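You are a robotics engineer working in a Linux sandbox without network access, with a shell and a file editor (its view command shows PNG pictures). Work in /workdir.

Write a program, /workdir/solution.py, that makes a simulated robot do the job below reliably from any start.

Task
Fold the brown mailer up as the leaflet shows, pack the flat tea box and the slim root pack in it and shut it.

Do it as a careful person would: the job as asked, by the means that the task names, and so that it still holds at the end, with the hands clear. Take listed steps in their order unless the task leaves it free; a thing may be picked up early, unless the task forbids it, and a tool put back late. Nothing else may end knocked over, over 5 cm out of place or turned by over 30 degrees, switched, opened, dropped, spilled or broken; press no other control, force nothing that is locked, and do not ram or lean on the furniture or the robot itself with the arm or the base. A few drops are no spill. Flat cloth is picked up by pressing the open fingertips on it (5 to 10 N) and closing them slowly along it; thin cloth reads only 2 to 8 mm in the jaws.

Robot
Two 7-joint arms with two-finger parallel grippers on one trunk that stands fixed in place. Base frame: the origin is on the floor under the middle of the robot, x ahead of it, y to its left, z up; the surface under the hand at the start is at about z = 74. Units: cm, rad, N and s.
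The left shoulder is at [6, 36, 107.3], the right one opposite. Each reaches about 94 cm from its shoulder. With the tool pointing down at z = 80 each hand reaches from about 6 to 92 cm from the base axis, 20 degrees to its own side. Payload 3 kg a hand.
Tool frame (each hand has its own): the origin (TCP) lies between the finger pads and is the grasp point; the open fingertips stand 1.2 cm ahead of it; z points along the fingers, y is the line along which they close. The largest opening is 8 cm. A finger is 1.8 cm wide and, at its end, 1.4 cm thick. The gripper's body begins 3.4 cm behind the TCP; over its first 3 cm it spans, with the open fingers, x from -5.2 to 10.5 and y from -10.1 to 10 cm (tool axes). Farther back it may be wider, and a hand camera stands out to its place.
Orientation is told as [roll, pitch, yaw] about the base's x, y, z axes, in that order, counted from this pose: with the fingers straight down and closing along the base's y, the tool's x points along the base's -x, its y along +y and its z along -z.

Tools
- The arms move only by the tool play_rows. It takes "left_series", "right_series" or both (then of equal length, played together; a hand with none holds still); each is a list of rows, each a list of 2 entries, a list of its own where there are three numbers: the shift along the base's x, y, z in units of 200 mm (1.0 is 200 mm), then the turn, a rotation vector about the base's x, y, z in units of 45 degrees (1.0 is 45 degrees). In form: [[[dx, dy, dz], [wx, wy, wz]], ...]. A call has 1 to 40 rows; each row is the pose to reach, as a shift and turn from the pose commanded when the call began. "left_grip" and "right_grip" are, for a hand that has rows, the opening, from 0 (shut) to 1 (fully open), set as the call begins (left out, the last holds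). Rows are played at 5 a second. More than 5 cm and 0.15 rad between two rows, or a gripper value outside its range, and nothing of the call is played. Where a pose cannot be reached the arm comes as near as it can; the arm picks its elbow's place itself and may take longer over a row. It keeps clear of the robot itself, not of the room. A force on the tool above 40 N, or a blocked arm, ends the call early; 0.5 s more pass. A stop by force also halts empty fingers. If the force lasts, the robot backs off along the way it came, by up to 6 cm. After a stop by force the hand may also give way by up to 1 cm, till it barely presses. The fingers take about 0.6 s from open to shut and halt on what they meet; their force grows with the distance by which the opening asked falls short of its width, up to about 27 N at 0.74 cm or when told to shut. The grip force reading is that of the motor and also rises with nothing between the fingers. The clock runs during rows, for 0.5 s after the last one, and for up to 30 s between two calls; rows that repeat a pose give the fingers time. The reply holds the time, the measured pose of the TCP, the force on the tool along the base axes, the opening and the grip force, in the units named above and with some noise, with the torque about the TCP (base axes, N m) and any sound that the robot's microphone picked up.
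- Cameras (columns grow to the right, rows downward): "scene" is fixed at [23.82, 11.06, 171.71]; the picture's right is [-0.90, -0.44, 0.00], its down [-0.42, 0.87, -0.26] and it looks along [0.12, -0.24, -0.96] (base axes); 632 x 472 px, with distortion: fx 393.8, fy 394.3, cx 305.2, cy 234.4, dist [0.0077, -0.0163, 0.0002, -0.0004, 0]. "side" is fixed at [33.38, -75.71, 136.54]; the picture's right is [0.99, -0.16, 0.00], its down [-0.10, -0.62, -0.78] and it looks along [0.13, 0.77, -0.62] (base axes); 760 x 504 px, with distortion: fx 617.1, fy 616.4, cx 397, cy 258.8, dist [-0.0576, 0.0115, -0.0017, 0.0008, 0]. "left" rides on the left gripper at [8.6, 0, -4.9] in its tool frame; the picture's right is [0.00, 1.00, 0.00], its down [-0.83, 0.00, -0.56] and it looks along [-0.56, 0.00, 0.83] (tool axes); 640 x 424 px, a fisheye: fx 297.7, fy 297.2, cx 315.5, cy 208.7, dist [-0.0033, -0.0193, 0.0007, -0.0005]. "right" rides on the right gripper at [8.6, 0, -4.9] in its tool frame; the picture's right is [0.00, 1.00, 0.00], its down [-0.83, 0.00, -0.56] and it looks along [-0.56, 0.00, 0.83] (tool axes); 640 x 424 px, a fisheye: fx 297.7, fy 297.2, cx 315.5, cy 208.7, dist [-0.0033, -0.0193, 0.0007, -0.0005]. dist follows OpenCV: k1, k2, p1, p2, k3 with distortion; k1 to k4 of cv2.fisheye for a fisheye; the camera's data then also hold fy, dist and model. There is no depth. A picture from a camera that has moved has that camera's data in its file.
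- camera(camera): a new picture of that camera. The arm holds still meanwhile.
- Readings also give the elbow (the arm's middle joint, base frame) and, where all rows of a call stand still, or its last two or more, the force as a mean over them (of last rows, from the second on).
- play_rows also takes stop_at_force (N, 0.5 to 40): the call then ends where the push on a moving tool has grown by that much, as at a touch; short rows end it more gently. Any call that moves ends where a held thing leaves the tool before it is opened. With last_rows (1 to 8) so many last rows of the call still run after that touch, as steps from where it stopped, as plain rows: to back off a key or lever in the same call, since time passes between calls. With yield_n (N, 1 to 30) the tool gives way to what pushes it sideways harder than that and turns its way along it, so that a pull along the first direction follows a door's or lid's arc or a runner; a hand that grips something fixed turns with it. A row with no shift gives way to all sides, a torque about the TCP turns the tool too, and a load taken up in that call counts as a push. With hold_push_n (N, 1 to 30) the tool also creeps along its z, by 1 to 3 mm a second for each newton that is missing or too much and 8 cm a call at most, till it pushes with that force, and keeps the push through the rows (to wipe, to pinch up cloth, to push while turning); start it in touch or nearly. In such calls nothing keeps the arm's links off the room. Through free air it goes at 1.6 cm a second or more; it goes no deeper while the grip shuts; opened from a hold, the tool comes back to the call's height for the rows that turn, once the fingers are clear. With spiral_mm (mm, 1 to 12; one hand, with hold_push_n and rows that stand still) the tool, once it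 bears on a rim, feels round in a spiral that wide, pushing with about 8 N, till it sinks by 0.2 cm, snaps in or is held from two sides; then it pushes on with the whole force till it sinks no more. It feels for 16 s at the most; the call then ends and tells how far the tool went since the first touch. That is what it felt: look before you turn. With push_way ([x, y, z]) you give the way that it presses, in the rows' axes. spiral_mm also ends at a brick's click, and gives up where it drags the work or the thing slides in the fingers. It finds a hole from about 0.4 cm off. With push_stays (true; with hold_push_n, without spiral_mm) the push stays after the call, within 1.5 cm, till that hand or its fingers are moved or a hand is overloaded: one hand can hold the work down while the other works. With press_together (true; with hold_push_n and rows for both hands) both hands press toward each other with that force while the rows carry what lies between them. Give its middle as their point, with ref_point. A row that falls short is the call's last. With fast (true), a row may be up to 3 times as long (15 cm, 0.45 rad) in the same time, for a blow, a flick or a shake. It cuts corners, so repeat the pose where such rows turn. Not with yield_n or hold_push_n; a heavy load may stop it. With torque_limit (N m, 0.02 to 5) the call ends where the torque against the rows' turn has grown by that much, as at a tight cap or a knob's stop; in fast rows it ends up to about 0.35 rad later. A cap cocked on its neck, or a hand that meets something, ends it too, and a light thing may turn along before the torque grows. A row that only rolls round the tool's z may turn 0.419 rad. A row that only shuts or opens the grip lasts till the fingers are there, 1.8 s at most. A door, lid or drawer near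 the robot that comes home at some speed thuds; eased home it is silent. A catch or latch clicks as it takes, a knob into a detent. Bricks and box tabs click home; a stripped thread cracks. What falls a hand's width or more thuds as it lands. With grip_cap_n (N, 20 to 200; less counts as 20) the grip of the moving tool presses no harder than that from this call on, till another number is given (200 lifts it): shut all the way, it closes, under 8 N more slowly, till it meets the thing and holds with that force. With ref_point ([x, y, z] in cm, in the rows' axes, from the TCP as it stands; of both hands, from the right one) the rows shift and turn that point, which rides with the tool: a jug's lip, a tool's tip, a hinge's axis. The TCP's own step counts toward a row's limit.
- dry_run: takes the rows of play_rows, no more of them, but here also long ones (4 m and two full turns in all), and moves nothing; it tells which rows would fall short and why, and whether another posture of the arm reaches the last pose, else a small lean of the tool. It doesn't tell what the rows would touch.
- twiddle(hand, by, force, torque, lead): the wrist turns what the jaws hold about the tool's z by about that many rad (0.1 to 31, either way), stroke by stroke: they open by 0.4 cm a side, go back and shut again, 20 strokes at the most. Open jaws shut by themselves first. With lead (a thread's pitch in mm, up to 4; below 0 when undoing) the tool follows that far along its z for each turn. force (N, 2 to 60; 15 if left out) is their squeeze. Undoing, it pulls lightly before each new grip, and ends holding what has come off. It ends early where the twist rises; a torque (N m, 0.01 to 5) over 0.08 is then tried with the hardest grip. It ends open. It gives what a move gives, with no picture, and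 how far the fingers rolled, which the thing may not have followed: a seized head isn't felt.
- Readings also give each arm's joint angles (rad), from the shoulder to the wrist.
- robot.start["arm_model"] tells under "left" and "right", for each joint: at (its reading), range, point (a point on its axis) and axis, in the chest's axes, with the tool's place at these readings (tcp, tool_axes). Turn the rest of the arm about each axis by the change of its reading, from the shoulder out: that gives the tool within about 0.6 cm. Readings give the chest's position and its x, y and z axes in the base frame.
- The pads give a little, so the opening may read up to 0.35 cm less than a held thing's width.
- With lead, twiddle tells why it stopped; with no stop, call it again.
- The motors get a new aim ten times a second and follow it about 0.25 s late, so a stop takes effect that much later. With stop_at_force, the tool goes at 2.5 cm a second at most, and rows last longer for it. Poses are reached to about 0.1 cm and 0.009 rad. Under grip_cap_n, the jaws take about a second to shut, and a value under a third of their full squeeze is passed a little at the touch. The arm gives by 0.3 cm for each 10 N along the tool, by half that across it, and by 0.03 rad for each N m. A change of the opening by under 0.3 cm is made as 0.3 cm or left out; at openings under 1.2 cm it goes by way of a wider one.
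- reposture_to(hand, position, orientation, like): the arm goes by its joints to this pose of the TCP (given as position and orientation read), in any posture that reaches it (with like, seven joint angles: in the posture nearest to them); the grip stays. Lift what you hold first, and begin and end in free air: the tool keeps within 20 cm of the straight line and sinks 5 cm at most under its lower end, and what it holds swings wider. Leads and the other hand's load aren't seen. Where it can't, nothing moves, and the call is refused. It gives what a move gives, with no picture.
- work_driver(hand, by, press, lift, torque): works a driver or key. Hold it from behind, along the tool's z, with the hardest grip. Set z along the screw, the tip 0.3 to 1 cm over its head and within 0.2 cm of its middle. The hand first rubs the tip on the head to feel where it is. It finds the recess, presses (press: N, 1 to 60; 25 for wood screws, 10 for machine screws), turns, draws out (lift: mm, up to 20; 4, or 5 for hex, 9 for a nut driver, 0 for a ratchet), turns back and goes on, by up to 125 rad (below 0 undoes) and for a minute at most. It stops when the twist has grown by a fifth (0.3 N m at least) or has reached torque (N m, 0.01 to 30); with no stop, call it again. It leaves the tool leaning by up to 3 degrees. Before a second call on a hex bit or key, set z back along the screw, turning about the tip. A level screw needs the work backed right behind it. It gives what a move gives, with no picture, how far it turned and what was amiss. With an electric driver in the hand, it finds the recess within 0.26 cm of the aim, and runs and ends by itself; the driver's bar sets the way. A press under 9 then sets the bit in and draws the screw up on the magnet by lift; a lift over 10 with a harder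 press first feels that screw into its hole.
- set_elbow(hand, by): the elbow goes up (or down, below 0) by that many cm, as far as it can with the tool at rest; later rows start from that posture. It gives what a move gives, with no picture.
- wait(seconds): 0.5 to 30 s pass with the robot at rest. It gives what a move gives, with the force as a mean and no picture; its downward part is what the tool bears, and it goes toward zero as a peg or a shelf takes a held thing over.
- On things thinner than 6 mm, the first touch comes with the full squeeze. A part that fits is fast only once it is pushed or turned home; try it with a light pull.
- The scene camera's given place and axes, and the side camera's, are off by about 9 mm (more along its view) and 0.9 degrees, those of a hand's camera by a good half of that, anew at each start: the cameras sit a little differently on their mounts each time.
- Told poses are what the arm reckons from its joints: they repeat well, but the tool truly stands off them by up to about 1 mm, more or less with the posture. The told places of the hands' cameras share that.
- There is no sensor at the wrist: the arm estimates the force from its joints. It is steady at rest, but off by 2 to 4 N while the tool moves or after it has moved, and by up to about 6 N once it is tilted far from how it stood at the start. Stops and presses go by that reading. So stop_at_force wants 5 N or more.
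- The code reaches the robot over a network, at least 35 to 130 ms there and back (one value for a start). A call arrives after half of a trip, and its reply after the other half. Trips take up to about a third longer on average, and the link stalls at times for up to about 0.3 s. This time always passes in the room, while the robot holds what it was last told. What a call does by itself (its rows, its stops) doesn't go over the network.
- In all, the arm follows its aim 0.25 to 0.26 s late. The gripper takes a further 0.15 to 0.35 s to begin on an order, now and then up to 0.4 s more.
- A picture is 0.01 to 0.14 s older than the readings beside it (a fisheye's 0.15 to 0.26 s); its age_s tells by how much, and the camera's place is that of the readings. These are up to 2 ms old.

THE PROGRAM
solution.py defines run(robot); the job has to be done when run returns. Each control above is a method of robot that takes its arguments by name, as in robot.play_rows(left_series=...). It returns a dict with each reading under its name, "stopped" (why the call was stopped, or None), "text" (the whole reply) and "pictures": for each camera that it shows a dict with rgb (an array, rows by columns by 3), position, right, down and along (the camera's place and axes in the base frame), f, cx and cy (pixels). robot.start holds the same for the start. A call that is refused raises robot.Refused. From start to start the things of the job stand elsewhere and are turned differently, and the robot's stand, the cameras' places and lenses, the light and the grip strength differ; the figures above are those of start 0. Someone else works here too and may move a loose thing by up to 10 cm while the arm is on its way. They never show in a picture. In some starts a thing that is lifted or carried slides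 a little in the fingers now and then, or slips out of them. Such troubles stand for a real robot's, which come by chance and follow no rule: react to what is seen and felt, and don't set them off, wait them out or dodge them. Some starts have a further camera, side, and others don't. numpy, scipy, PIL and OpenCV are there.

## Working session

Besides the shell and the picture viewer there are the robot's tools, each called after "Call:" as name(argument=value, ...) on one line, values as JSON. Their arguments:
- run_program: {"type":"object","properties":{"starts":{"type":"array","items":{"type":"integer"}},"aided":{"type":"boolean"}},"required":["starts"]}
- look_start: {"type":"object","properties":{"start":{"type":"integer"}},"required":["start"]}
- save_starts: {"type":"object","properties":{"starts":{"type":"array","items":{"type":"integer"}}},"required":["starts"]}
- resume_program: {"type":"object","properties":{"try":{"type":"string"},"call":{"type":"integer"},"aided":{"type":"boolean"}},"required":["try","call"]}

Start 0 reads:
t: 0.0
left_position: [57.09, 17.64, 102.5]
left_orientation: [0.0, 0.0, 0.0]
left_contact_force: [0.0, 0.0, 0.0]
left_ft_torque: [0.0, 0.0, 0.0]
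left_width: 8.0
left_grasp_force: 0.2
left_joint angles: [0.25, 0.035, 0.096, 2.15, -0.003, 0.958, 0.347]
left_elbow: [14.81, 32.93, 138.6]
right_position: [42.62, -32.33, 101.69]
right_orientation: [0.0, 0.0, 0.0]
right_contact_force: [0.0, 0.0, 0.0]
right_ft_torque: [0.0, 0.0, 0.0]
right_width: 8.0
right_grasp_force: 0.0
right_joint angles: [0.023, -0.49, 0.079, 2.709, 0.045, 0.922, 0.065]
right_elbow: [-1.61, -35.49, 139.09]
chest position: [0.0, -0.01, 107.29]
chest axes: [[1.0, 0.0001, 0.0], [-0.0001, 1.0, 0.0], [0.0, 0.0, 1.0]]
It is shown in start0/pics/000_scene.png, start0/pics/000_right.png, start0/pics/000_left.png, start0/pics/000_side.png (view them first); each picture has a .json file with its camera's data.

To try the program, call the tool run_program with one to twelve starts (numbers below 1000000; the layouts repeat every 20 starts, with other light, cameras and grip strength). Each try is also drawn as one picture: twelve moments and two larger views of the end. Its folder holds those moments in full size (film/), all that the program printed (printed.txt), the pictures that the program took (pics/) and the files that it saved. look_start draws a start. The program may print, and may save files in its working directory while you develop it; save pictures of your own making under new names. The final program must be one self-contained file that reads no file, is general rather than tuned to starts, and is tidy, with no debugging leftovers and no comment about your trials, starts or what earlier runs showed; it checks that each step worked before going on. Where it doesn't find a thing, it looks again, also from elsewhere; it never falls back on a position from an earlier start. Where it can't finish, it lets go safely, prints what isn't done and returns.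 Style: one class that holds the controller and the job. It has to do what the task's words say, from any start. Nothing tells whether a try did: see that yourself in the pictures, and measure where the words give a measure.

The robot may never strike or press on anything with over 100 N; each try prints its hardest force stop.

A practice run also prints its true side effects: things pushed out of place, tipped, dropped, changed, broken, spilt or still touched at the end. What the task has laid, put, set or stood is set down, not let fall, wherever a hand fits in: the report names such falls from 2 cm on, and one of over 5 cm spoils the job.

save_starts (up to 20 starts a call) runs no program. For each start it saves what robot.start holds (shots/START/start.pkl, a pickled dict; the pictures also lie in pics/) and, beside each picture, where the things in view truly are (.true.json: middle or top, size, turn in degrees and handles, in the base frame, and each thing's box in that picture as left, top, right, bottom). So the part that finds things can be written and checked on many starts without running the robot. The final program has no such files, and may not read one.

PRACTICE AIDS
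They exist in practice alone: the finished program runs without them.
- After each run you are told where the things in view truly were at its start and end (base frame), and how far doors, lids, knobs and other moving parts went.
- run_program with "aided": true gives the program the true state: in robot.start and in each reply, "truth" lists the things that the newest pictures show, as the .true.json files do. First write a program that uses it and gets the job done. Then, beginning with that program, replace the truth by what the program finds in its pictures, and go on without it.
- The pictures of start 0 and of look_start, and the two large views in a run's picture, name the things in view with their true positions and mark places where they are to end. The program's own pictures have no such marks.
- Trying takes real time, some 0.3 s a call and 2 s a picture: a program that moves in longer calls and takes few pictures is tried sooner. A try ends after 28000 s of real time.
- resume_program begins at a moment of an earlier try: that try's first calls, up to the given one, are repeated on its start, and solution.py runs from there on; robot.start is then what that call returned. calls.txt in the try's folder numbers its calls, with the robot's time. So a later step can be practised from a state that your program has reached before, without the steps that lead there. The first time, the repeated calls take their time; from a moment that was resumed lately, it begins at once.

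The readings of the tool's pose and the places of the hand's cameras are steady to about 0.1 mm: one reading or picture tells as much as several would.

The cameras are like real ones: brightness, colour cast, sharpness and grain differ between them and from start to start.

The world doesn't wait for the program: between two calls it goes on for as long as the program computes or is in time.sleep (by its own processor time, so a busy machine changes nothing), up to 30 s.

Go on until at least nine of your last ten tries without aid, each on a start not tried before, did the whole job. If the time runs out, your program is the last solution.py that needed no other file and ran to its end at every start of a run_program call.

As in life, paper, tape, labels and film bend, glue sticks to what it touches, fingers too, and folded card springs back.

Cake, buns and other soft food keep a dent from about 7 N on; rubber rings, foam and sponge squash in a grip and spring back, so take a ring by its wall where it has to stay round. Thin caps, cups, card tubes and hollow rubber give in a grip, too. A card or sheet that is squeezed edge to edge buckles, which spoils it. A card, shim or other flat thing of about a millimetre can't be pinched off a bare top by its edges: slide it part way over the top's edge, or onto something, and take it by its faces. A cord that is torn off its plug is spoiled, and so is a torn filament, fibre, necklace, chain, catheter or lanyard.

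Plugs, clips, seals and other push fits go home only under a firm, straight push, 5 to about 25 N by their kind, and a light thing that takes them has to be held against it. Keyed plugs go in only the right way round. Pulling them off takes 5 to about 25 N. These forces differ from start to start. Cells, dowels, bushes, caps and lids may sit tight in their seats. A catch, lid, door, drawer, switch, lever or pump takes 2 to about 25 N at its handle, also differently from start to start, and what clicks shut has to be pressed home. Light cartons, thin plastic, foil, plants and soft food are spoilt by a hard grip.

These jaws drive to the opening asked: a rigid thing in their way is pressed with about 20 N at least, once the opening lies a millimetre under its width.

```bash
cd /workdir && ls -laR . | head -50 && cat start0/pics/*.json
```

```text
.:
total 16
drwxr-xr-x  4 agent agent 4096 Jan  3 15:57 .
drwxr-xr-x 22 root  root  4096 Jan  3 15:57 ..
drwxr-xr-x  2 agent agent 4096 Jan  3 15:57 pics
drwxr-xr-x  3 agent agent 4096 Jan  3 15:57 start0

./pics:
total 8
drwxr-xr-x 2 agent agent 4096 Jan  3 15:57 .
drwxr-xr-x 4 agent agent 4096 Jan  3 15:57 ..

./start0:
total 12
drwxr-xr-x 3 agent agent 4096 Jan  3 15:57 .
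drwxr-xr-x 4 agent agent 4096 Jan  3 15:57 ..
drwxr-xr-x 2 agent agent 4096 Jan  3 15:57 pics

./start0/pics:
total 1820
drwxr-xr-x 2 agent agent   4096 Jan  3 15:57 .
drwxr-xr-x 3 agent agent   4096 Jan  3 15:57 ..
-rw-r--r-- 1 agent agent    270 Jan  1  1970 000_left.json
-rw-r--r-- 1 agent agent 357253 Jan  1  1970 000_left.png
-rw-r--r-- 1 agent agent    274 Jan  1  1970 000_right.json
-rw-r--r-- 1 agent agent 438361 Jan  1  1970 000_right.png
-rw-r--r-- 1 agent agent    275 Jan  1  1970 000_scene.json
-rw-r--r-- 1 agent agent 466742 Jan  1  1970 000_scene.png
-rw-r--r-- 1 agent agent    275 Jan  1  1970 000_side.json
-rw-r--r-- 1 agent agent 565289 Jan  1  1970 000_side.png
{"position": [48.42, 17.76, 107.49], "right": [-0.0006, 1.0, -0.0001], "down": [0.8278, 0.0006, 0.561], "along": [0.561, 0.0002, -0.8278], "f": 297.7, "cx": 315.5, "cy": 208.7, "fy": 297.2, "dist": [-0.0033, -0.0193, 0.0007, -0.0005], "model": "fisheye", "age_s": 0.175}{"position": [34.01, -32.42, 106.54], "right": [-0.0006, 1.0, -0.0006], "down": [0.8279, 0.0008, 0.5609], "along": [0.5609, -0.0002, -0.8279], "f": 297.7, "cx": 315.5, "cy": 208.7, "fy": 297.2, "dist": [-0.0033, -0.0193, 0.0007, -0.0005], "model": "fisheye", "age_s": 0.223}{"position": [23.82, 11.06, 171.71], "right": [-0.8978, -0.4403, 0.0], "down": [-0.4248, 0.8661, -0.2635], "along": [0.116, -0.2366, -0.9647], "f": 393.8, "cx": 305.2, "cy": 234.4, "fy": 394.3, "dist": [0.0077, -0.0163, 0.0002, -0.0004, 0], "model": "radial", "age_s": 0.118}{"position": [33.38, -75.71, 136.54], "right": [0.9866, -0.1634, 0.0], "down": [-0.102, -0.6158, -0.7812], "along": [0.1277, 0.7707, -0.6242], "f": 617.1, "cx": 397.0, "cy": 258.8, "fy": 616.4, "dist": [-0.0576, 0.0115, -0.0017, 0.0008, 0], "model": "radial", "age_s": 0.086}
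```

View /workdir/start0/pics/000_scene.png

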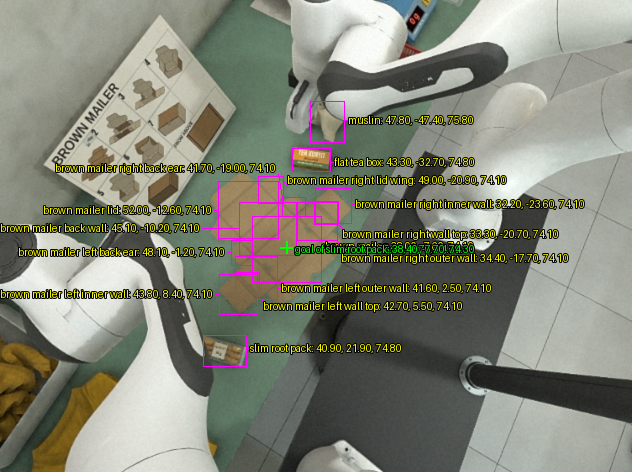

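View /workdir/start0/pics/000_right.png

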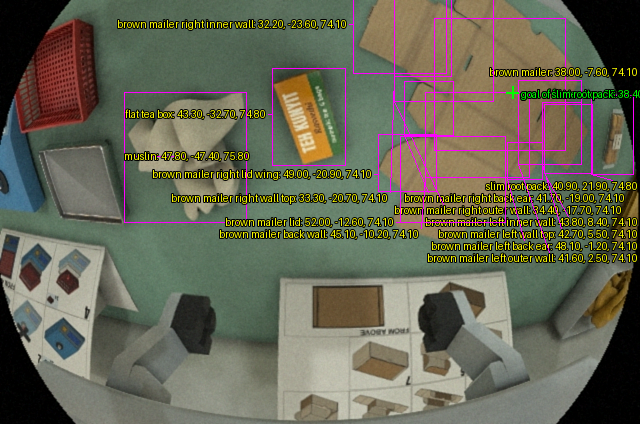

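View /workdir/start0/pics/000_left.png

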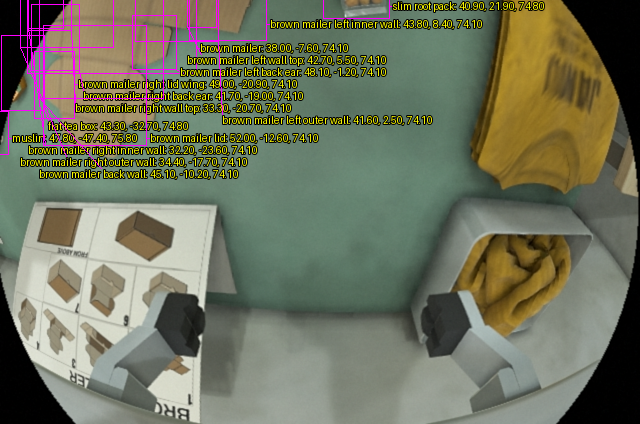

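View /workdir/start0/pics/000_side.png

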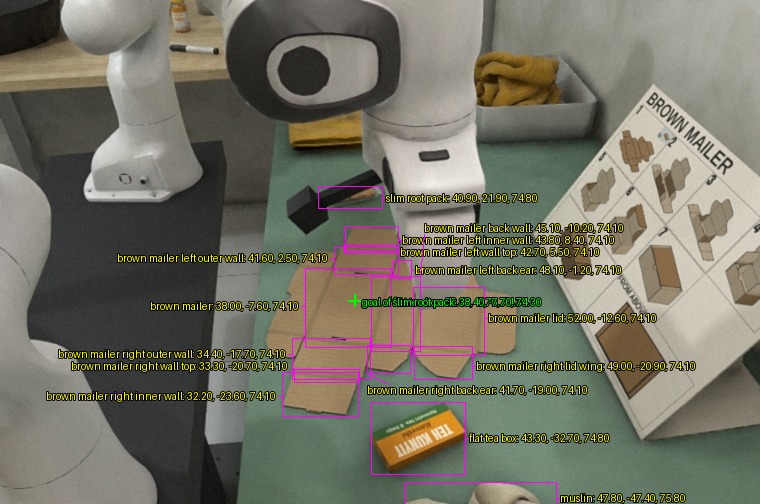

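Call:
save_starts(starts=[0,1,2,3,4,5,6,7,8,9,10,11,12,13,14,15,16,17,18,19])

```text
shots/0: start.pkl, pics/000_scene.true.json, pics/000_right.true.json, pics/000_left.true.json, pics/000_side.true.json
shots/1: start.pkl, pics/000_scene.true.json, pics/000_right.true.json, pics/000_left.true.json, pics/000_side.true.json
shots/2: start.pkl, pics/000_scene.true.json, pics/000_right.true.json, pics/000_left.true.json, pics/000_side.true.json
shots/3: start.pkl, pics/000_scene.true.json, pics/000_right.true.json, pics/000_left.true.json, pics/000_side.true.json
shots/4: start.pkl, pics/000_scene.true.json, pics/000_right.true.json, pics/000_left.true.json, pics/000_side.true.json
shots/5: start.pkl, pics/000_scene.true.json, pics/000_right.true.json, pics/000_left.true.json, pics/000_side.true.json
shots/6: start.pkl, pics/000_scene.true.json, pics/000_right.true.json, pics/000_left.true.json, pics/000_side.true.json
shots/7: start.pkl, pics/000_scene.true.json, pics/000_right.true.json, pics/000_left.true.json, pics/000_side.true.json
shots/8: start.pkl, pics/000_scene.true.json, pics/000_right.true.json, pics/000_left.true.json, pics/000_side.true.json
shots/9: start.pkl, pics/000_scene.true.json, pics/000_right.true.json, pics/000_left.true.json, pics/000_side.true.json
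shots/10: start.pkl, pics/000_scene.true.json, pics/000_right.true.json, pics/000_left.true.json, pics/000_side.true.json
shots/11: start.pkl, pics/000_scene.true.json, pics/000_right.true.json, pics/000_left.true.json, pics/000_side.true.json
shots/12: start.pkl, pics/000_scene.true.json, pics/000_right.true.json, pics/000_left.true.json, pics/000_side.true.json
shots/13: start.pkl, pics/000_scene.true.json, pics/000_right.true.json, pics/000_left.true.json, pics/000_side.true.json
shots/14: start.pkl, pics/000_scene.true.json, pics/000_right.true.json, pics/000_left.true.json, pics/000_side.true.json
shots/15: start.pkl, pics/000_scene.true.json, pics/000_right.true.json, pics/000_left.true.json, pics/000_side.true.json
shots/16: start.pkl, pics/000_scene.true.json, pics/000_right.true.json, pics/000_left.true.json, pics/000_side.true.json
shots/17: start.pkl, pics/000_scene.true.json, pics/000_right.true.json, pics/000_left.true.json, pics/000_side.true.json
shots/18: start.pkl, pics/000_scene.true.json, pics/000_right.true.json, pics/000_left.true.json, pics/000_side.true.json
shots/19: start.pkl, pics/000_scene.true.json, pics/000_right.true.json, pics/000_left.true.json, pics/000_side.true.json
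```

```bash
cd /workdir && ls -R shots | head -40; nproc; free -g; python3 -c "import sys,numpy,scipy,cv2,PIL;print(sys.version,numpy.__version__,scipy.__version__,cv2.__version__,PIL.__version__)"; pip list 2>/dev/null
```

```text
shots:
0
1
10
11
12
13
14
15
16
17
18
19
2
3
4
5
6
7
8
9

shots/0:
pics
start.pkl

shots/0/pics:
000_left.json
000_left.png
000_left.true.json
000_right.json
000_right.png
000_right.true.json
000_scene.json
000_scene.png
000_scene.true.json
000_side.json
000_side.png
000_side.true.json

2
               total        used        free      shared  buff/cache   available
Mem:               3           0           3           0           0           3
Swap:              0           0           0
3.13.15 (main, Aug  5 2026, 12:25:43) [GCC 15.3.0] 2.3.5 1.16.1 4.12.0 12.3.0
```

```bash
cd /workdir && cat shots/0/pics/000_scene.true.json; echo; python3 -c "
import pickle
s=pickle.load(open('shots/0/start.pkl','rb'))
for k,v in s.items():
    if k!='pictures': print(k,':',v)
print({k:list(v.keys()) for k,v in s['pictures'].items()})
"; ls shots/*/pics | grep -c side.png
```

```text
{"time_s": 0.0, "things": [{"name": "brown mailer", "centre": [38.0, -7.6, 74.1], "size": [15.6, 9.3, 0.3], "yaw": -110.0, "tilt": 0, "foot_top_z": [74.0, 74.3], "box": [252, 216, 321, 282]}, {"name": "flat tea box", "centre": [43.3, -32.7, 74.8], "size": [10.0, 5.0, 1.7], "yaw": -162.0, "tilt": 0, "foot_top_z": [74.0, 75.7], "box": [292, 148, 330, 171]}, {"name": "brown mailer inside", "top": [38.4, -7.7, 74.3], "size": [11.2, 6.6], "yaw": -110.0}, {"name": "slim root pack", "centre": [40.9, 21.9, 74.8], "size": [12.0, 4.6, 1.7], "yaw": -169.0, "tilt": 0, "foot_top_z": [74.0, 75.7], "box": [203, 335, 246, 366]}, {"name": "brown mailer right lid wing", "centre": [49.0,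 -20.9, 74.1], "handles": [[49.1, -23.0, 74.1]], "moves": "turns", "axis": [-0.94, 0.34, 0.0], "pivot": [49.5, -18.9, 74.1], "now": 0.0, "shut_open": [90.0, 0.0], "box": [258, 176, 283, 203]}, {"name": "muslin", "centre": [47.8, -47.4, 75.8], "corners": [[40.3, -40.4, 74.1], [44.0, -56.9, 74.1], [56.9, -49.3, 74.5], [53.3, -42.4, 74.1]], "top_z": 78.7, "own_corners": [[56.9, -49.3, 74.5], [53.3, -42.4, 74.1], [40.3, -40.4, 74.1], [44.0, -56.9, 74.1]], "lies_open": 0.23, "box": [310, 101, 344, 142]}, {"name": "brown mailer right back ear", "centre": [41.7, -19.0, 74.1], "handles": [[40.8, -20.3, 74.1]], "moves": "turns", "axis": [-0.94, 0.34, 0.0], "pivot": [42.6, -17.2, 74.1], "now": 0.0, "shut_open": [90.0, 0.0], "box": [282, 197, 305, 216]}, {"name": "brown mailer right inner wall", "centre": [32.2, -23.6, 74.1], "handles": [[31.5, -25.5, 74.1]], "moves": "turns", "axis": [-0.94, 0.34, 0.0], "pivot": [33.2, -21.0, 74.1], "now": -0.0, "shut_open": [90.0, 0.0], "box": [315, 188, 351, 223]}, {"name": "brown mailer right wall top", "centre": [33.3, -20.7, 74.1], "moves": "turns", "axis": [-0.94, 0.34, 0.0], "pivot": [33.4, -20.3, 74.1], "now": -0.0, "shut_open": [90.0, 0.0], "box": [314, 201, 338, 224]}, {"name": "brown mailer right outer wall", "centre": [34.4, -17.7, 74.1], "moves": "turns", "axis": [-0.94, 0.34, 0.0], "pivot": [35.3, -15.0, 74.1], "now": -0.0, "shut_open": [90.0, 0.0], "box": [297, 202, 337, 240]}, {"name": "brown mailer left inner wall", "centre": [43.8, 8.4, 74.1], "handles": [[44.4, 10.3, 74.1]], "moves": "turns", "axis": [0.94, -0.34, 0.0], "pivot": [42.8, 5.8, 74.1], "now": -0.0, "shut_open": [90.0, 0.0], "box": [219, 274, 257, 314]}, {"name": "brown mailer left wall top", "centre": [42.7, 5.5, 74.1], "moves": "turns", "axis": [0.94, -0.34, 0.0], "pivot":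 [42.6, 5.1, 74.1], "now": -0.0, "shut_open": [90.0, 0.0], "box": [235, 272, 259, 299]}, {"name": "brown mailer lid", "centre": [52.0, -12.6, 74.1], "moves": "turns", "axis": [-0.34, -0.94, 0.0], "pivot": [47.7, -11.1, 74.1], "now": -0.0, "shut_open": [90.0, 0.0], "box": [218, 181, 278, 238]}, {"name": "brown mailer left back ear", "centre": [48.1, -1.2, 74.1], "handles": [[48.3, 0.3, 74.1]], "moves": "turns", "axis": [0.94, -0.34, 0.0], "pivot": [47.7, -3.1, 74.1], "now": 0.0, "shut_open": [90.0, 0.0], "box": [231, 240, 252, 265]}, {"name": "brown mailer back wall", "centre": [45.1, -10.2, 74.1], "moves": "turns", "axis": [-0.34, -0.94, 0.0], "pivot": [42.4, -9.2, 74.1], "now": -0.0, "shut_open": [90.0, 0.0], "box": [239, 202, 296, 255]}, {"name": "brown mailer left outer wall", "centre": [41.6, 2.5, 74.1], "moves": "turns", "axis": [0.94, -0.34, 0.0], "pivot": [40.6, -0.2, 74.1], "now": -0.0, "shut_open": [90.0, 0.0], "box": [235, 256, 277, 299]}]}
stopped : None
text : t: 0.0
left_position: [57.09, 17.64, 102.5]
left_orientation: [0.0, 0.0, 0.0]
left_contact_force: [0.0, 0.0, 0.0]
left_ft_torque: [0.0, 0.0, 0.0]
left_width: 8.0
left_grasp_force: 0.2
left_joint angles: [0.25, 0.035, 0.096, 2.15, -0.003, 0.958, 0.347]
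left_elbow: [14.81, 32.93, 138.6]
right_position: [42.62, -32.33, 101.69]
right_orientation: [0.0, 0.0, 0.0]
right_contact_force: [0.0, 0.0, 0.0]
right_ft_torque: [0.0, 0.0, 0.0]
right_width: 8.0
right_grasp_force: 0.0
right_joint angles: [0.023, -0.49, 0.079, 2.709, 0.045, 0.922, 0.065]
right_elbow: [-1.61, -35.49, 139.09]
chest position: [0.0, -0.01, 107.29]
chest axes: [[1.0, 0.0001, 0.0], [-0.0001, 1.0, 0.0], [0.0, 0.0, 1.0]]
t : 0.0
left_position : [57.09, 17.64, 102.5]
left_orientation : [0.0, 0.0, 0.0]
left_contact_force : [0.0, 0.0, 0.0]
left_ft_torque : [0.0, 0.0, 0.0]
left_width : 8.0
left_grasp_force : 0.2
left_joint angles : [0.25, 0.035, 0.096, 2.15, -0.003, 0.958, 0.347]
left_elbow : [14.81, 32.93, 138.6]
right_position : [42.62, -32.33, 101.69]
right_orientation : [0.0, 0.0, 0.0]
right_contact_force : [0.0, 0.0, 0.0]
right_ft_torque : [0.0, 0.0, 0.0]
right_width : 8.0
right_grasp_force : 0.0
right_joint angles : [0.023, -0.49, 0.079, 2.709, 0.045, 0.922, 0.065]
right_elbow : [-1.61, -35.49, 139.09]
chest position : [0.0, -0.01, 107.29]
chest axes : [[1.0, 0.0001, 0.0], [-0.0001, 1.0, 0.0], [0.0, 0.0, 1.0]]
arm_model : {'left': {'at': [0.24976, 0.03508, 0.09599, 2.14972, -0.00384, 0.95749, 0.34767], 'range': [[-2.86234, 2.86234], [-1.72788, 1.72788], [-2.86234, 2.86234], [0.10472, 3.03687], [-2.86234, 2.86234], [-0.57596, 3.12414], [-3.64774, 2.07694]], 'point': [[6.0, 36.0, 0.0], [6.0, 36.0, 0.0], [7.07, 35.73, 31.58], [14.83, 32.93, 31.29], [48.82, 20.64, 15.92], [48.82, 20.64, 15.92], [57.08, 17.64, 5.21]], 'axis': [[0.0, 0.0, -1.0], [0.2472, 0.969, 0.0], [-0.0339, 0.0087, -0.9994], [0.3388, 0.9409, -0.0034], [-0.7684, 0.2787, 0.576], [0.3408, 0.9401, -0.0003], [0.0005, 0.0001, 1.0]], 'slides': [False, False, False, False, False, False, False], 'tcp': [57.08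, 17.64, -4.79], 'tool_axes': [[-1.0, 0.0001, 0.0005], [0.0001, 1.0, -0.0001], [-0.0005, -0.0001, -1.0]]}, 'right': {'at': [0.02217, -0.48974, 0.07854, 2.70945, 0.04555, 0.92153, 0.06388], 'range': [[-2.86234, 2.86234], [-1.72788, 1.72788], [-2.86234, 2.86234], [0.10472, 3.03687], [-2.86234, 2.86234], [-0.57596, 3.12414], [-3.64774, 2.07694]], 'point': [[6.0, -36.0, 0.0], [6.0, -36.0, 0.0], [-8.86, -36.33, 27.89], [-1.62, -35.52, 31.76], [33.85, -32.89, 15.08], [33.85, -32.89, 15.08], [42.63, -32.33, 4.38]], 'axis': [[0.0, 0.0, 1.0], [-0.0221, 0.9998, 0.0], [-0.4702, -0.0104, 0.8825], [-0.0913, 0.9951, -0.0369], [0.7946, 0.0504, -0.605], [-0.0638, 0.998, -0.0006], [-0.0005, -0.0006, -1.0]], 'slides': [False, False, False, False, False, False, False], 'tcp': [42.62, -32.34, -5.62], 'tool_axes': [[-1.0, 0.0, 0.0005], [0.0, 1.0, -0.0006], [-0.0005, -0.0006, -1.0]]}}
{'scene': ['position', 'right', 'down', 'along', 'f', 'cx', 'cy', 'fy', 'dist', 'model', 'age_s', 'rgb'], 'right': ['position', 'right', 'down', 'along', 'f', 'cx', 'cy', 'fy', 'dist', 'model', 'age_s', 'rgb'], 'left': ['position', 'right', 'down', 'along', 'f', 'cx', 'cy', 'fy', 'dist', 'model', 'age_s', 'rgb'], 'side': ['position', 'right', 'down', 'along', 'f', 'cx', 'cy', 'fy', 'dist', 'model', 'age_s', 'rgb']}
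20
```

```bash
cd /workdir && mkdir -p v && python3 -c "
from PIL import Image
for g in range(4):
    W=Image.new('RGB',(632*3,472*2))
    for i in range(5):
        n=g*5+i
        im=Image.open(f'shots/{n}/pics/000_scene.png').resize((632,472))
        W.paste(im,((i%3)*632,(i//3)*472))
    W.save(f'v/sc{g}.png')
"
```

```text
(no output)
```

View /workdir/v/sc0.png

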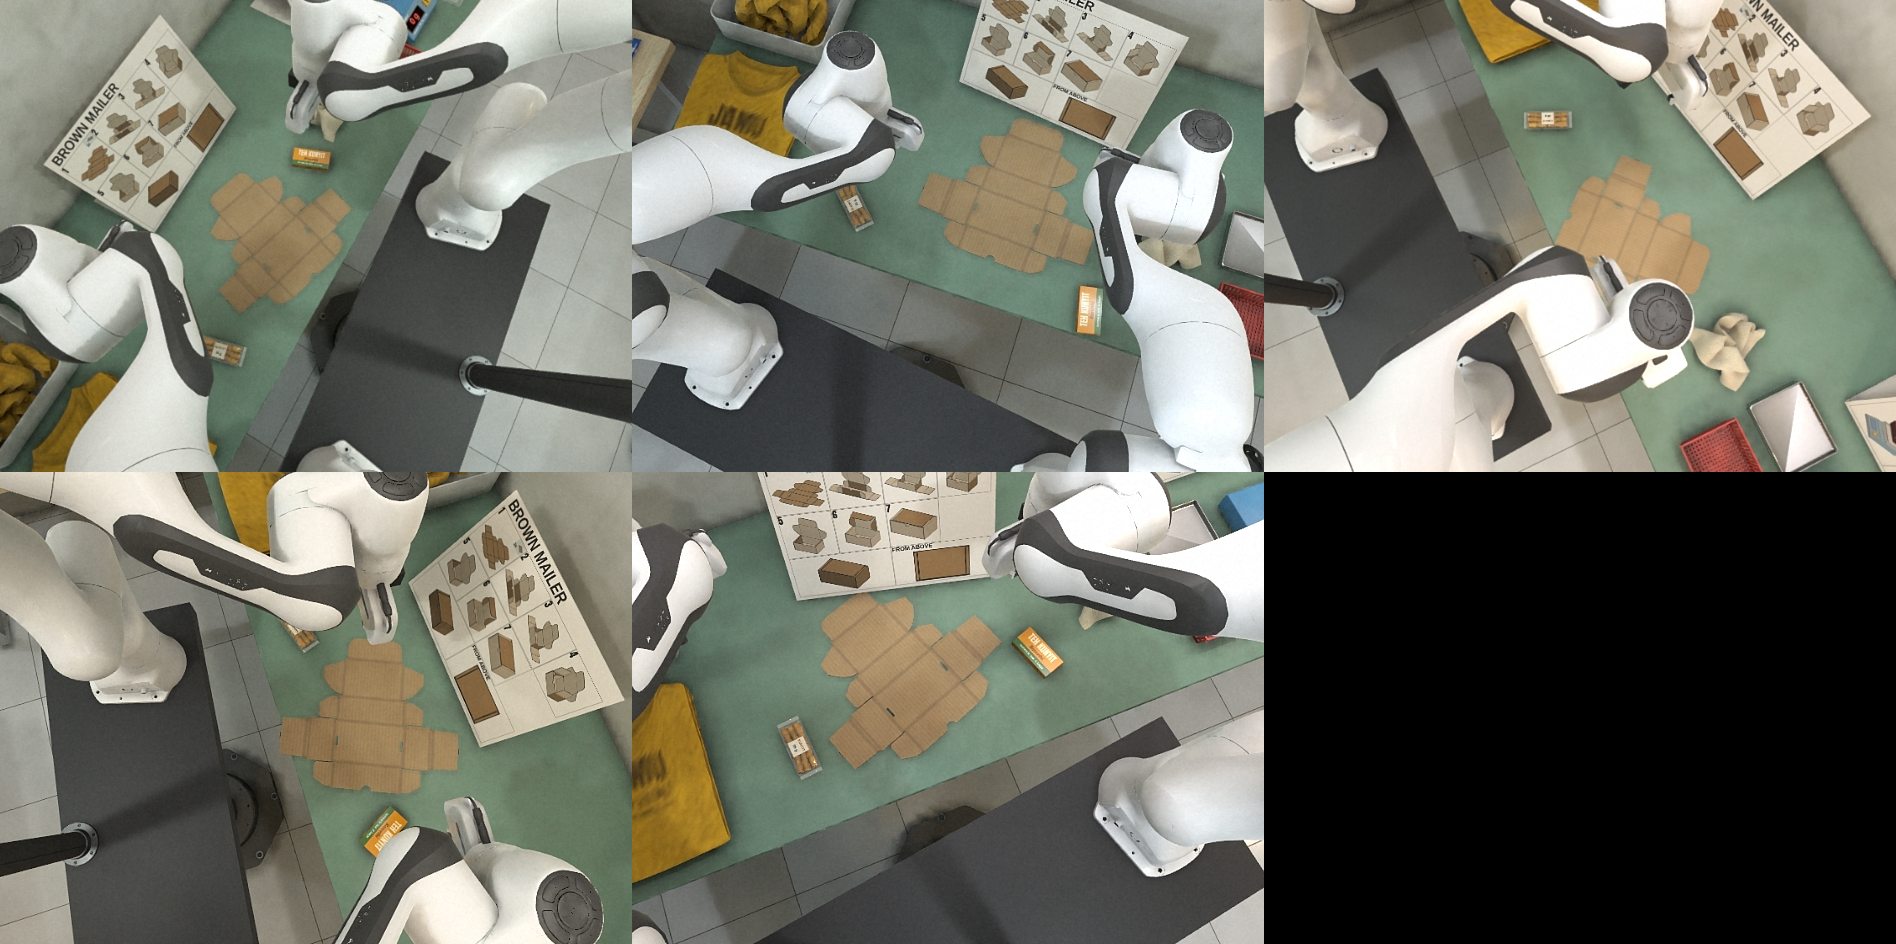

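View /workdir/v/sc1.png

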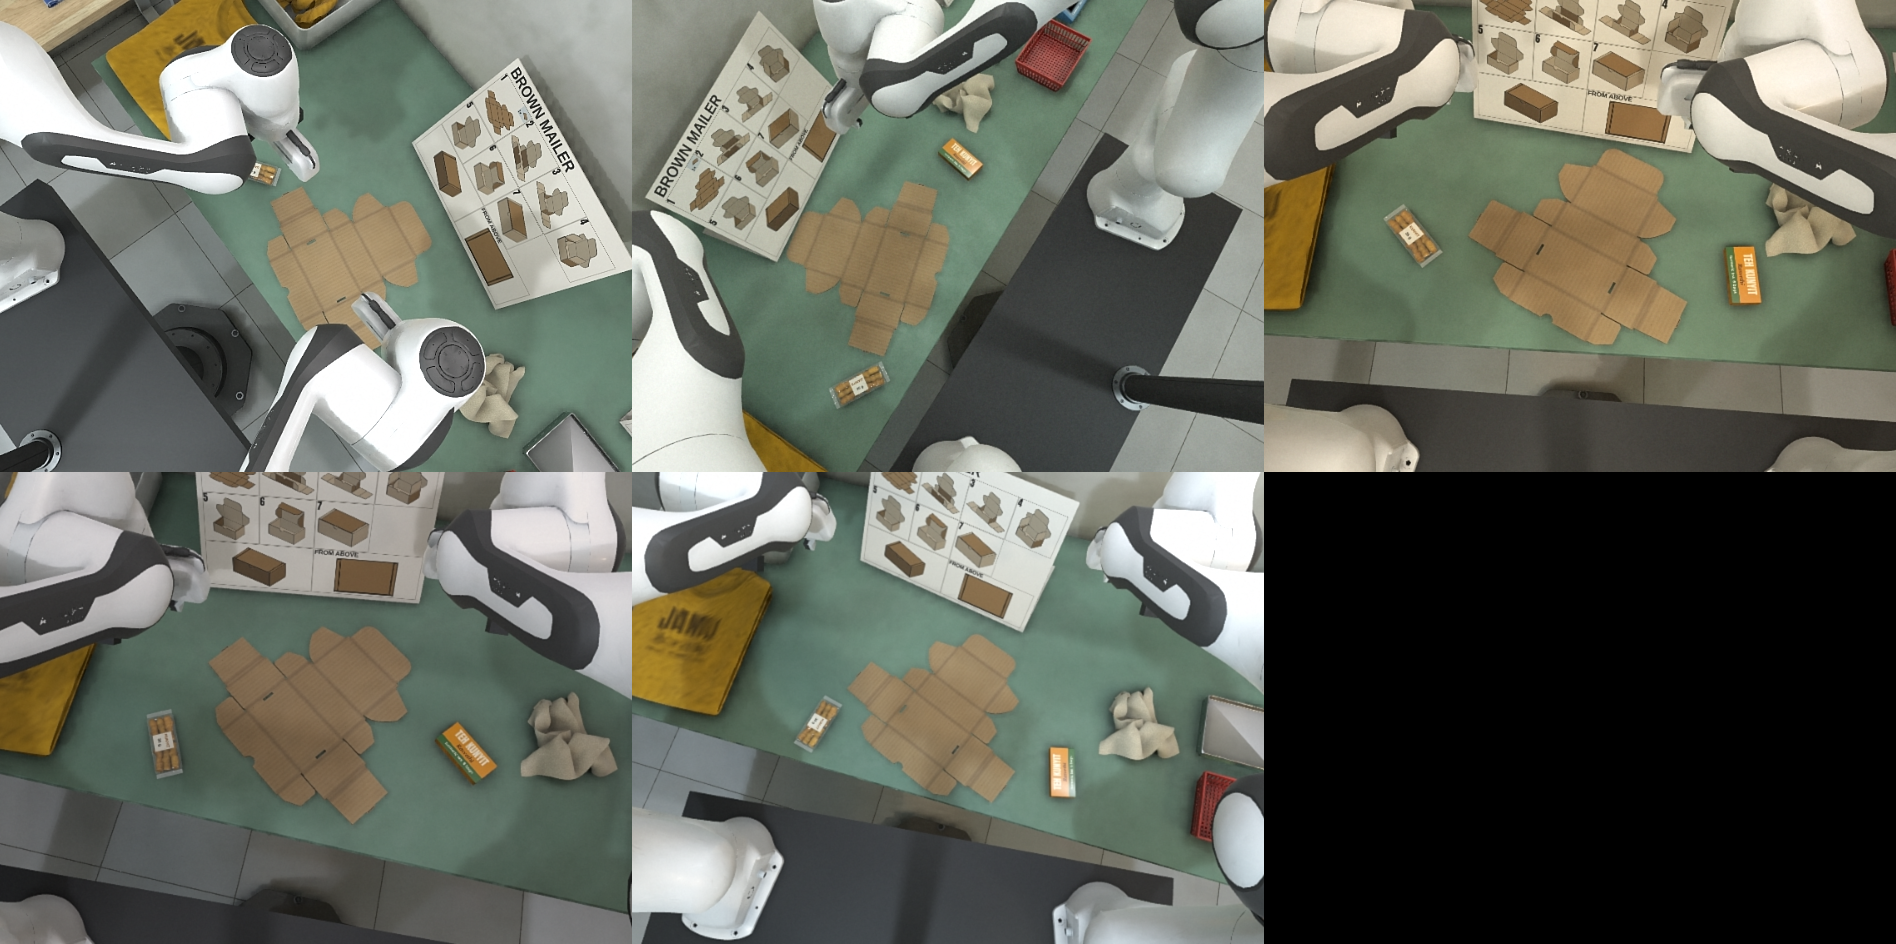

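```bash
cd /workdir && python3 -c "
import json,pickle
for n in range(20):
    T={}
    for c in ['scene','side','left','right']:
        try:
            for t in json.load(open(f'shots/{n}/pics/000_{c}.true.json'))['things']: T[t['name']]=t
        except Exception as e: pass
    s=pickle.load(open(f'shots/{n}/start.pkl','rb'))
    print(n, s['left_position'], s['right_position'], s['chest position'], s['arm_model']['left']['point'][0], list(s['pictures']))
    for k,t in T.items():
        if 'mailer ' in k and 'inside' not in k: continue
        print('    ',k,t.get('centre',t.get('top')),t.get('size'),t.get('yaw'))
"
```

```text
0 [57.09, 17.64, 102.5] [42.62, -32.33, 101.69] [0.0, -0.01, 107.29] [6.0, 36.0, 0.0] ['scene', 'right', 'left', 'side']
     brown mailer [38.0, -7.6, 74.1] [15.6, 9.3, 0.3] -110.0
     flat tea box [43.3, -32.7, 74.8] [10.0, 5.0, 1.7] -162.0
     brown mailer inside [38.4, -7.7, 74.3] [11.2, 6.6] -110.0
     slim root pack [40.9, 21.9, 74.8] [12.0, 4.6, 1.7] -169.0
     muslin [47.8, -47.4, 75.8] None None
1 [50.42, 23.82, 101.86] [58.47, -25.37, 104.29] [-0.0, 0.01, 107.3] [6.0, 36.0, 0.0] ['scene', 'right', 'left', 'side']
     brown mailer [54.1, -4.2, 74.1] [15.6, 9.3, 0.3] -86.0
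     flat tea box [42.6, -28.9, 74.8] [10.0, 5.0, 1.7] 18.0
     brown mailer inside [54.5, -4.2, 74.3] [11.2, 6.6] -86.0
     slim root pack [42.1, 28.0, 74.8] [12.0, 4.6, 1.7] 52.0
     muslin [64.6, -37.4, 75.8] None None
2 [66.87, 1.49, 100.27] [37.94, -35.34, 101.82] [-0.0, -0.0, 107.3] [6.0, 36.0, 0.0] ['scene', 'right', 'left', 'side']
     brown mailer [48.1, -16.5, 74.1] [15.6, 9.3, 0.3] -141.0
     flat tea box [44.0, -39.9, 74.8] [10.0, 5.0, 1.7] 117.0
     brown mailer inside [48.3, -16.8, 74.3] [11.2, 6.6] -141.0
     slim root pack [48.6, 15.6, 74.8] [12.0, 4.6, 1.7] 154.0
     leaflet [90.2, -3.7, 87.3] [42.0, 19.3, 26.5] -83.0
3 [49.49, 28.17, 104.4] [55.03, -16.55, 99.6] [0.03, -0.04, 107.31] [6.0, 36.0, 0.0] ['scene', 'right', 'left', 'side']
     brown mailer [49.5, 6.9, 74.1] [15.6, 9.3, 0.3] -18.0
     flat tea box [47.6, -12.0, 74.8] [10.0, 5.0, 1.7] -146.0
     brown mailer inside [49.7, 7.3, 74.3] [11.2, 6.6] -18.0
     slim root pack [39.8, 36.9, 74.8] [12.0, 4.6, 1.7] 113.0
     muslin [61.8, -27.7, 75.8] None None
4 [65.54, 20.45, 102.94] [47.23, -32.61, 101.15] [0.01, 0.01, 107.31] [6.0, 36.0, 0.0] ['scene', 'right', 'left', 'side']
     brown mailer [44.4, -8.7, 74.2] [15.6, 9.3, 0.3] -76.0
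     flat tea box [39.5, -33.8, 74.8] [10.0, 5.0, 1.7] -168.0
     brown mailer inside [44.7, -8.6, 74.3] [11.2, 6.6] -76.0
     slim root pack [44.6, 17.1, 74.8] [12.0, 4.6, 1.7] 179.0
     muslin [46.4, -52.9, 75.8] None None
     leaflet [75.1, -18.4, 87.3] [42.0, 19.3, 26.5] -110.0
5 [57.73, 11.79, 100.86] [50.35, -27.8, 101.94] [0.01, -0.01, 107.31] [6.0, 36.0, 0.0] ['scene', 'right', 'left', 'side']
     brown mailer [53.1, -9.5, 74.1] [15.6, 9.3, 0.3] -103.0
     flat tea box [56.3, -37.3, 74.8] [10.0, 5.0, 1.7] 169.0
     brown mailer inside [53.5, -9.6, 74.3] [11.2, 6.6] -103.0
     slim root pack [55.3, 18.7, 74.8] [12.0, 4.6, 1.7] -57.0
6 [59.38, 34.86, 105.77] [56.83, -13.54, 97.69] [-0.01, -0.01, 107.28] [6.0, 36.0, 0.0] ['scene', 'right', 'left', 'side']
     brown mailer [39.9, 6.3, 74.1] [15.6, 9.3, 0.3] -73.0
     flat tea box [41.6, -23.1, 74.8] [10.0, 5.0, 1.7] 170.0
     brown mailer inside [40.3, 6.4, 74.3] [11.2, 6.6] -73.0
     slim root pack [31.0, 31.3, 74.8] [12.0, 4.6, 1.7] -119.0
     leaflet [76.1, 2.5, 87.3] [42.0, 19.3, 26.5] -77.0
     muslin [50.6, -37.8, 75.8] None None
7 [53.48, 28.36, 102.74] [52.0, -15.11, 102.69] [0.0, -0.01, 107.29] [6.0, 36.0, 0.0] ['scene', 'right', 'left', 'side']
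     brown mailer [38.2, 4.0, 74.1] [15.6, 9.3, 0.3] -115.0
     flat tea box [38.8, -24.9, 74.8] [10.0, 5.0, 1.7] -175.0
     brown mailer inside [38.6, 3.9, 74.3] [11.2, 6.6] -115.0
     slim root pack [42.1, 33.3, 74.8] [12.0, 4.6, 1.7] -136.0
     muslin [50.9, -36.2, 75.8] None None
     leaflet [74.1, 3.6, 87.3] [42.0, 19.3, 26.5] -96.0
8 [53.25, 24.77, 101.33] [63.74, -22.76, 98.98] [-0.02, 0.02, 107.3] [6.0, 36.0, 0.0] ['scene', 'right', 'left', 'side']
     brown mailer [47.6, 3.0, 74.1] [15.6, 9.3, 0.3] -130.0
     flat tea box [47.0, -27.2, 74.8] [10.0, 5.0, 1.7] -134.0
     brown mailer inside [47.9, 2.8, 74.3] [11.2, 6.6] -130.0
     slim root pack [40.4, 24.7, 74.8] [12.0, 4.6, 1.7] -156.0
     muslin [52.4, -44.1, 75.8] None None
9 [59.16, 32.03, 103.37] [63.55, -29.27, 100.38] [-0.0, 0.01, 107.31] [6.0, 36.0, 0.0] ['scene', 'right', 'left', 'side']
     brown mailer [37.5, 3.2, 74.1] [15.6, 9.3, 0.3] -119.0
     flat tea box [33.0, -25.6, 74.8] [10.0, 5.0, 1.7] 7.0
     brown mailer inside [37.8, 3.0, 74.3] [11.2, 6.6] -119.0
     slim root pack [34.5, 26.5, 74.8] [12.0, 4.6, 1.7] 161.0
     muslin [45.7, -40.3, 75.8] None None
     folded yellow t-shirt [52.6, 59.6, 74.9] [28.6, 37.2, 2.0] -97.0
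     leaflet [78.5, 3.6, 87.3] [42.0, 19.3, 26.5] -107.0
10 [48.04, 32.64, 98.55] [65.59, -20.29, 106.26] [-0.0, 0.0, 107.28] [6.0, 36.0, 0.0] ['scene', 'right', 'left', 'side']
     brown mailer [48.9, 7.7, 74.1] [15.6, 9.3, 0.3] -25.0
     flat tea box [41.9, -16.8, 74.8] [10.0, 5.0, 1.7] -17.0
     brown mailer inside [49.0, 8.1, 74.3] [11.2, 6.6] -25.0
     slim root pack [53.0, 40.1, 74.8] [12.0, 4.6, 1.7] 59.0
     muslin [58.0, -30.7, 75.8] None None
11 [40.8, 4.47, 105.19] [49.67, -38.96, 100.2] [-0.0, 0.01, 107.3] [6.0, 36.0, 0.0] ['scene', 'right', 'left', 'side']
     brown mailer [47.0, -12.2, 74.1] [15.6, 9.3, 0.3] -71.0
     flat tea box [44.9, -36.4, 74.8] [10.0, 5.0, 1.7] -132.0
     brown mailer inside [47.4, -12.0, 74.3] [11.2, 6.6] -71.0
     slim root pack [45.3, 15.3, 74.8] [12.0, 4.6, 1.7] -14.0
     muslin [58.8, -47.5, 75.8] None None
12 [66.53, 4.25, 100.61] [43.5, -32.21, 99.53] [-0.0, 0.01, 107.28] [6.0, 36.0, 0.0] ['scene', 'right', 'left', 'side']
     brown mailer [45.7, -14.4, 74.1] [15.6, 9.3, 0.3] -129.0
     flat tea box [42.8, -36.9, 74.8] [10.0, 5.0, 1.7] 176.0
     brown mailer inside [46.0, -14.7, 74.3] [11.2, 6.6] -129.0
     slim root pack [58.4, 11.7, 74.8] [12.0, 4.6, 1.7] 59.0
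     leaflet [87.6, -12.3, 87.3] [42.0, 19.3, 26.5] -103.0
13 [43.95, 39.77, 99.5] [60.55, -4.73, 104.89] [-0.01, -0.02, 107.29] [6.0, 36.0, 0.0] ['scene', 'right', 'left', 'side']
     brown mailer [44.6, 13.6, 74.1] [15.6, 9.3, 0.3] -68.0
     flat tea box [36.0, -13.3, 74.8] [10.0, 5.0, 1.7] 58.0
     brown mailer inside [45.0, 13.8, 74.3] [11.2, 6.6] -68.0
     slim root pack [40.2, 43.9, 74.8] [12.0, 4.6, 1.7] 124.0
14 [63.16, 22.77, 107.02] [54.83, -26.14, 101.78] [-0.02, -0.01, 107.32] [6.0, 36.0, 0.0] ['scene', 'right', 'left', 'side']
     brown mailer [44.5, -4.6, 74.1] [15.6, 9.3, 0.3] -162.0
     flat tea box [35.3, -33.4, 74.8] [10.0, 5.0, 1.7] -31.0
     brown mailer inside [44.6, -5.0, 74.3] [11.2, 6.6] -162.0
     slim root pack [41.2, 25.3, 74.8] [12.0, 4.6, 1.7] -9.0
     muslin [51.0, -44.6, 75.8] None None
     leaflet [73.8, 2.2, 87.3] [42.0, 19.3, 26.5] -77.0
15 [52.11, 40.72, 98.17] [68.34, -11.1, 107.66] [-0.01, 0.0, 107.3] [6.0, 36.0, 0.0] ['scene', 'right', 'left', 'side']
     brown mailer [35.6, 10.9, 74.1] [15.6, 9.3, 0.3] -70.0
     flat tea box [33.6, -20.9, 74.8] [10.0, 5.0, 1.7] -146.0
     brown mailer inside [36.0, 11.1, 74.3] [11.2, 6.6] -70.0
     slim root pack [35.6, 38.4, 74.8] [12.0, 4.6, 1.7] 104.0
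     folded yellow t-shirt [46.4, 68.4, 74.9] [28.6, 37.2, 2.0] -90.0
     leaflet [76.7, 15.1, 87.3] [42.0, 19.3, 26.5] -95.0
16 [61.71, 20.19, 99.65] [62.92, -28.55, 97.48] [-0.01, 0.01, 107.3] [6.0, 36.0, 0.0] ['scene', 'right', 'left', 'side']
     brown mailer [37.9, -2.7, 74.1] [15.6, 9.3, 0.3] -78.0
     flat tea box [39.2, -30.9, 74.8] [10.0, 5.0, 1.7] -13.0
     brown mailer inside [38.3, -2.6, 74.3] [11.2, 6.6] -78.0
     slim root pack [39.0, 27.5, 74.8] [12.0, 4.6, 1.7] -101.0
     leaflet [80.1, -15.9, 87.3] [42.0, 19.3, 26.5] -88.0
     muslin [48.9, -44.4, 75.8] None None
17 [62.43, 28.22, 98.66] [56.73, -26.62, 106.27] [0.0, -0.0, 107.3] [6.0, 36.0, 0.0] ['scene', 'right', 'left', 'side']
     brown mailer [39.4, -1.7, 74.1] [15.6, 9.3, 0.3] -119.0
     flat tea box [35.3, -24.5, 74.8] [10.0, 5.0, 1.7] -23.0
     brown mailer inside [39.7, -1.9, 74.3] [11.2, 6.6] -119.0
     slim root pack [45.2, 30.1, 74.8] [12.0, 4.6, 1.7] 131.0
     muslin [55.3, -38.1, 75.8] None None
     leaflet [81.1, 5.4, 87.3] [42.0, 19.3, 26.5] -94.0
18 [59.5, 27.3, 104.48] [47.87, -19.8, 100.41] [0.01, -0.03, 107.32] [6.0, 36.0, 0.0] ['scene', 'right', 'left', 'side']
     brown mailer [42.0, 3.2, 74.1] [15.6, 9.3, 0.3] -107.0
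     flat tea box [43.3, -25.8, 74.8] [10.0, 5.0, 1.7] 24.0
     brown mailer inside [42.4, 3.1, 74.3] [11.2, 6.6] -107.0
     slim root pack [32.5, 27.4, 74.8] [12.0, 4.6, 1.7] 57.0
     muslin [48.7, -40.4, 75.8] None None
19 [57.79, 21.78, 98.16] [49.45, -32.56, 102.65] [-0.0, 0.01, 107.3] [6.0, 36.0, 0.0] ['scene', 'right', 'left', 'side']
     brown mailer [55.5, -10.2, 74.1] [15.6, 9.3, 0.3] -55.0
     flat tea box [56.5, -32.2, 74.8] [10.0, 5.0, 1.7] 123.0
     brown mailer inside [55.8, -9.9, 74.3] [11.2, 6.6] -55.0
     slim root pack [53.4, 23.9, 74.8] [12.0, 4.6, 1.7] -94.0
     muslin [61.8, -46.2, 75.8] None None
```

```bash
cd /workdir && mkdir -p dev && cat > dev/geo.py <<'EOF'
import numpy as np, cv2, json, pickle
from PIL import Image
def project(cam, P):
    P=np.asarray(P,float); d=P-np.array(cam['position'])
    x=d@np.array(cam['right']); y=d@np.array(cam['down']); z=d@np.array(cam['along'])
    k=cam.get('dist',[0]*5)
    if cam.get('model')=='fisheye':
        r=np.hypot(x,y)+1e-12; th=np.arctan2(r,z); t2=th*th
        td=th*(1+t2*(k[0]+t2*(k[1]+t2*(k[2]+t2*k[3]))))
        a=x/r*td; b=y/r*td
    else:
        a0=x/z;b0=y/z;r2=a0*a0+b0*b0
        g=1+r2*(k[0]+r2*(k[1]+r2*k[4]))
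        a=a0*g+2*k[2]*a0*b0+k[3]*(r2+2*a0*a0); b=b0*g+k[2]*(r2+2*b0*b0)+2*k[3]*a0*b0
    return np.stack([cam['f']*a+cam['cx'],cam.get('fy',cam['f'])*b+cam['cy']],-1)
def rectify(cam,o,ex,ey,xr,yr,res):
    xs=np.arange(xr[0],xr[1],res); ys=np.arange(yr[1],yr[0],-res)
    X,Y=np.meshgrid(xs,ys)
    P=np.array(o)+X[...,None]*np.array(ex)+Y[...,None]*np.array(ey)
    uv=project(cam,P).astype(np.float32)
    return cv2.remap(cam['rgb'],uv[...,0],uv[...,1],cv2.INTER_CUBIC)
def loadpic(p):
    c=json.load(open(p[:-4]+'.json')); c['rgb']=np.array(Image.open(p).convert('RGB')); return c
def truth(n):
    T={}
    for c in ['scene','side','left','right']:
        try:
            for t in json.load(open(f'/workdir/shots/{n}/pics/000_{c}.true.json'))['things']: T[t['name']]=t
        except Exception as e: pass
    return T
EOF
cat > solution.py <<'EOF'
import numpy as np
from scipy.spatial.transform import Rotation as R
def run(robot):
    s=robot.start
    print(s.get('truth'))
    def go(hand,p,rot):
        nonlocal s
        p0=np.array(s[hand+'_position']); r0=R.from_euler('xyz',s[hand+'_orientation'])
        d=np.array(p)-p0; w=(rot*r0.inv()).as_rotvec()
        n=int(max(np.linalg.norm(d)/3,np.linalg.norm(w)/0.12))+2
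        rows=[[list(d*k/n/20),list(w*k/n/(np.pi/4))] for k in range(1,n+1)]
        s=robot.play_rows(**{hand+'_series':rows})
        print(s['text'], list(s.keys()), list(s['pictures']))
    go('left',[50,35,105],R.identity())
    go('right',[52,2,96],R.from_euler('xyz',[0,-0.35,0]))
    robot.camera(camera='right')
    go('right',[58,10,98],R.from_euler('xyz',[0,-0.35,0]))
    robot.camera(camera='right')
    go('right',[58,-6,98],R.from_euler('xyz',[0,-0.35,0]))
    robot.camera(camera='right')
    go('right',[45,4,95],R.from_euler('xyz',[0,0.55,0]))
    robot.camera(camera='right')
    go('right',[42,4,85],R.from_euler('xyz',[0,0.55,0]))
    robot.camera(camera='right')
EOF
```

```text
(no output)
```

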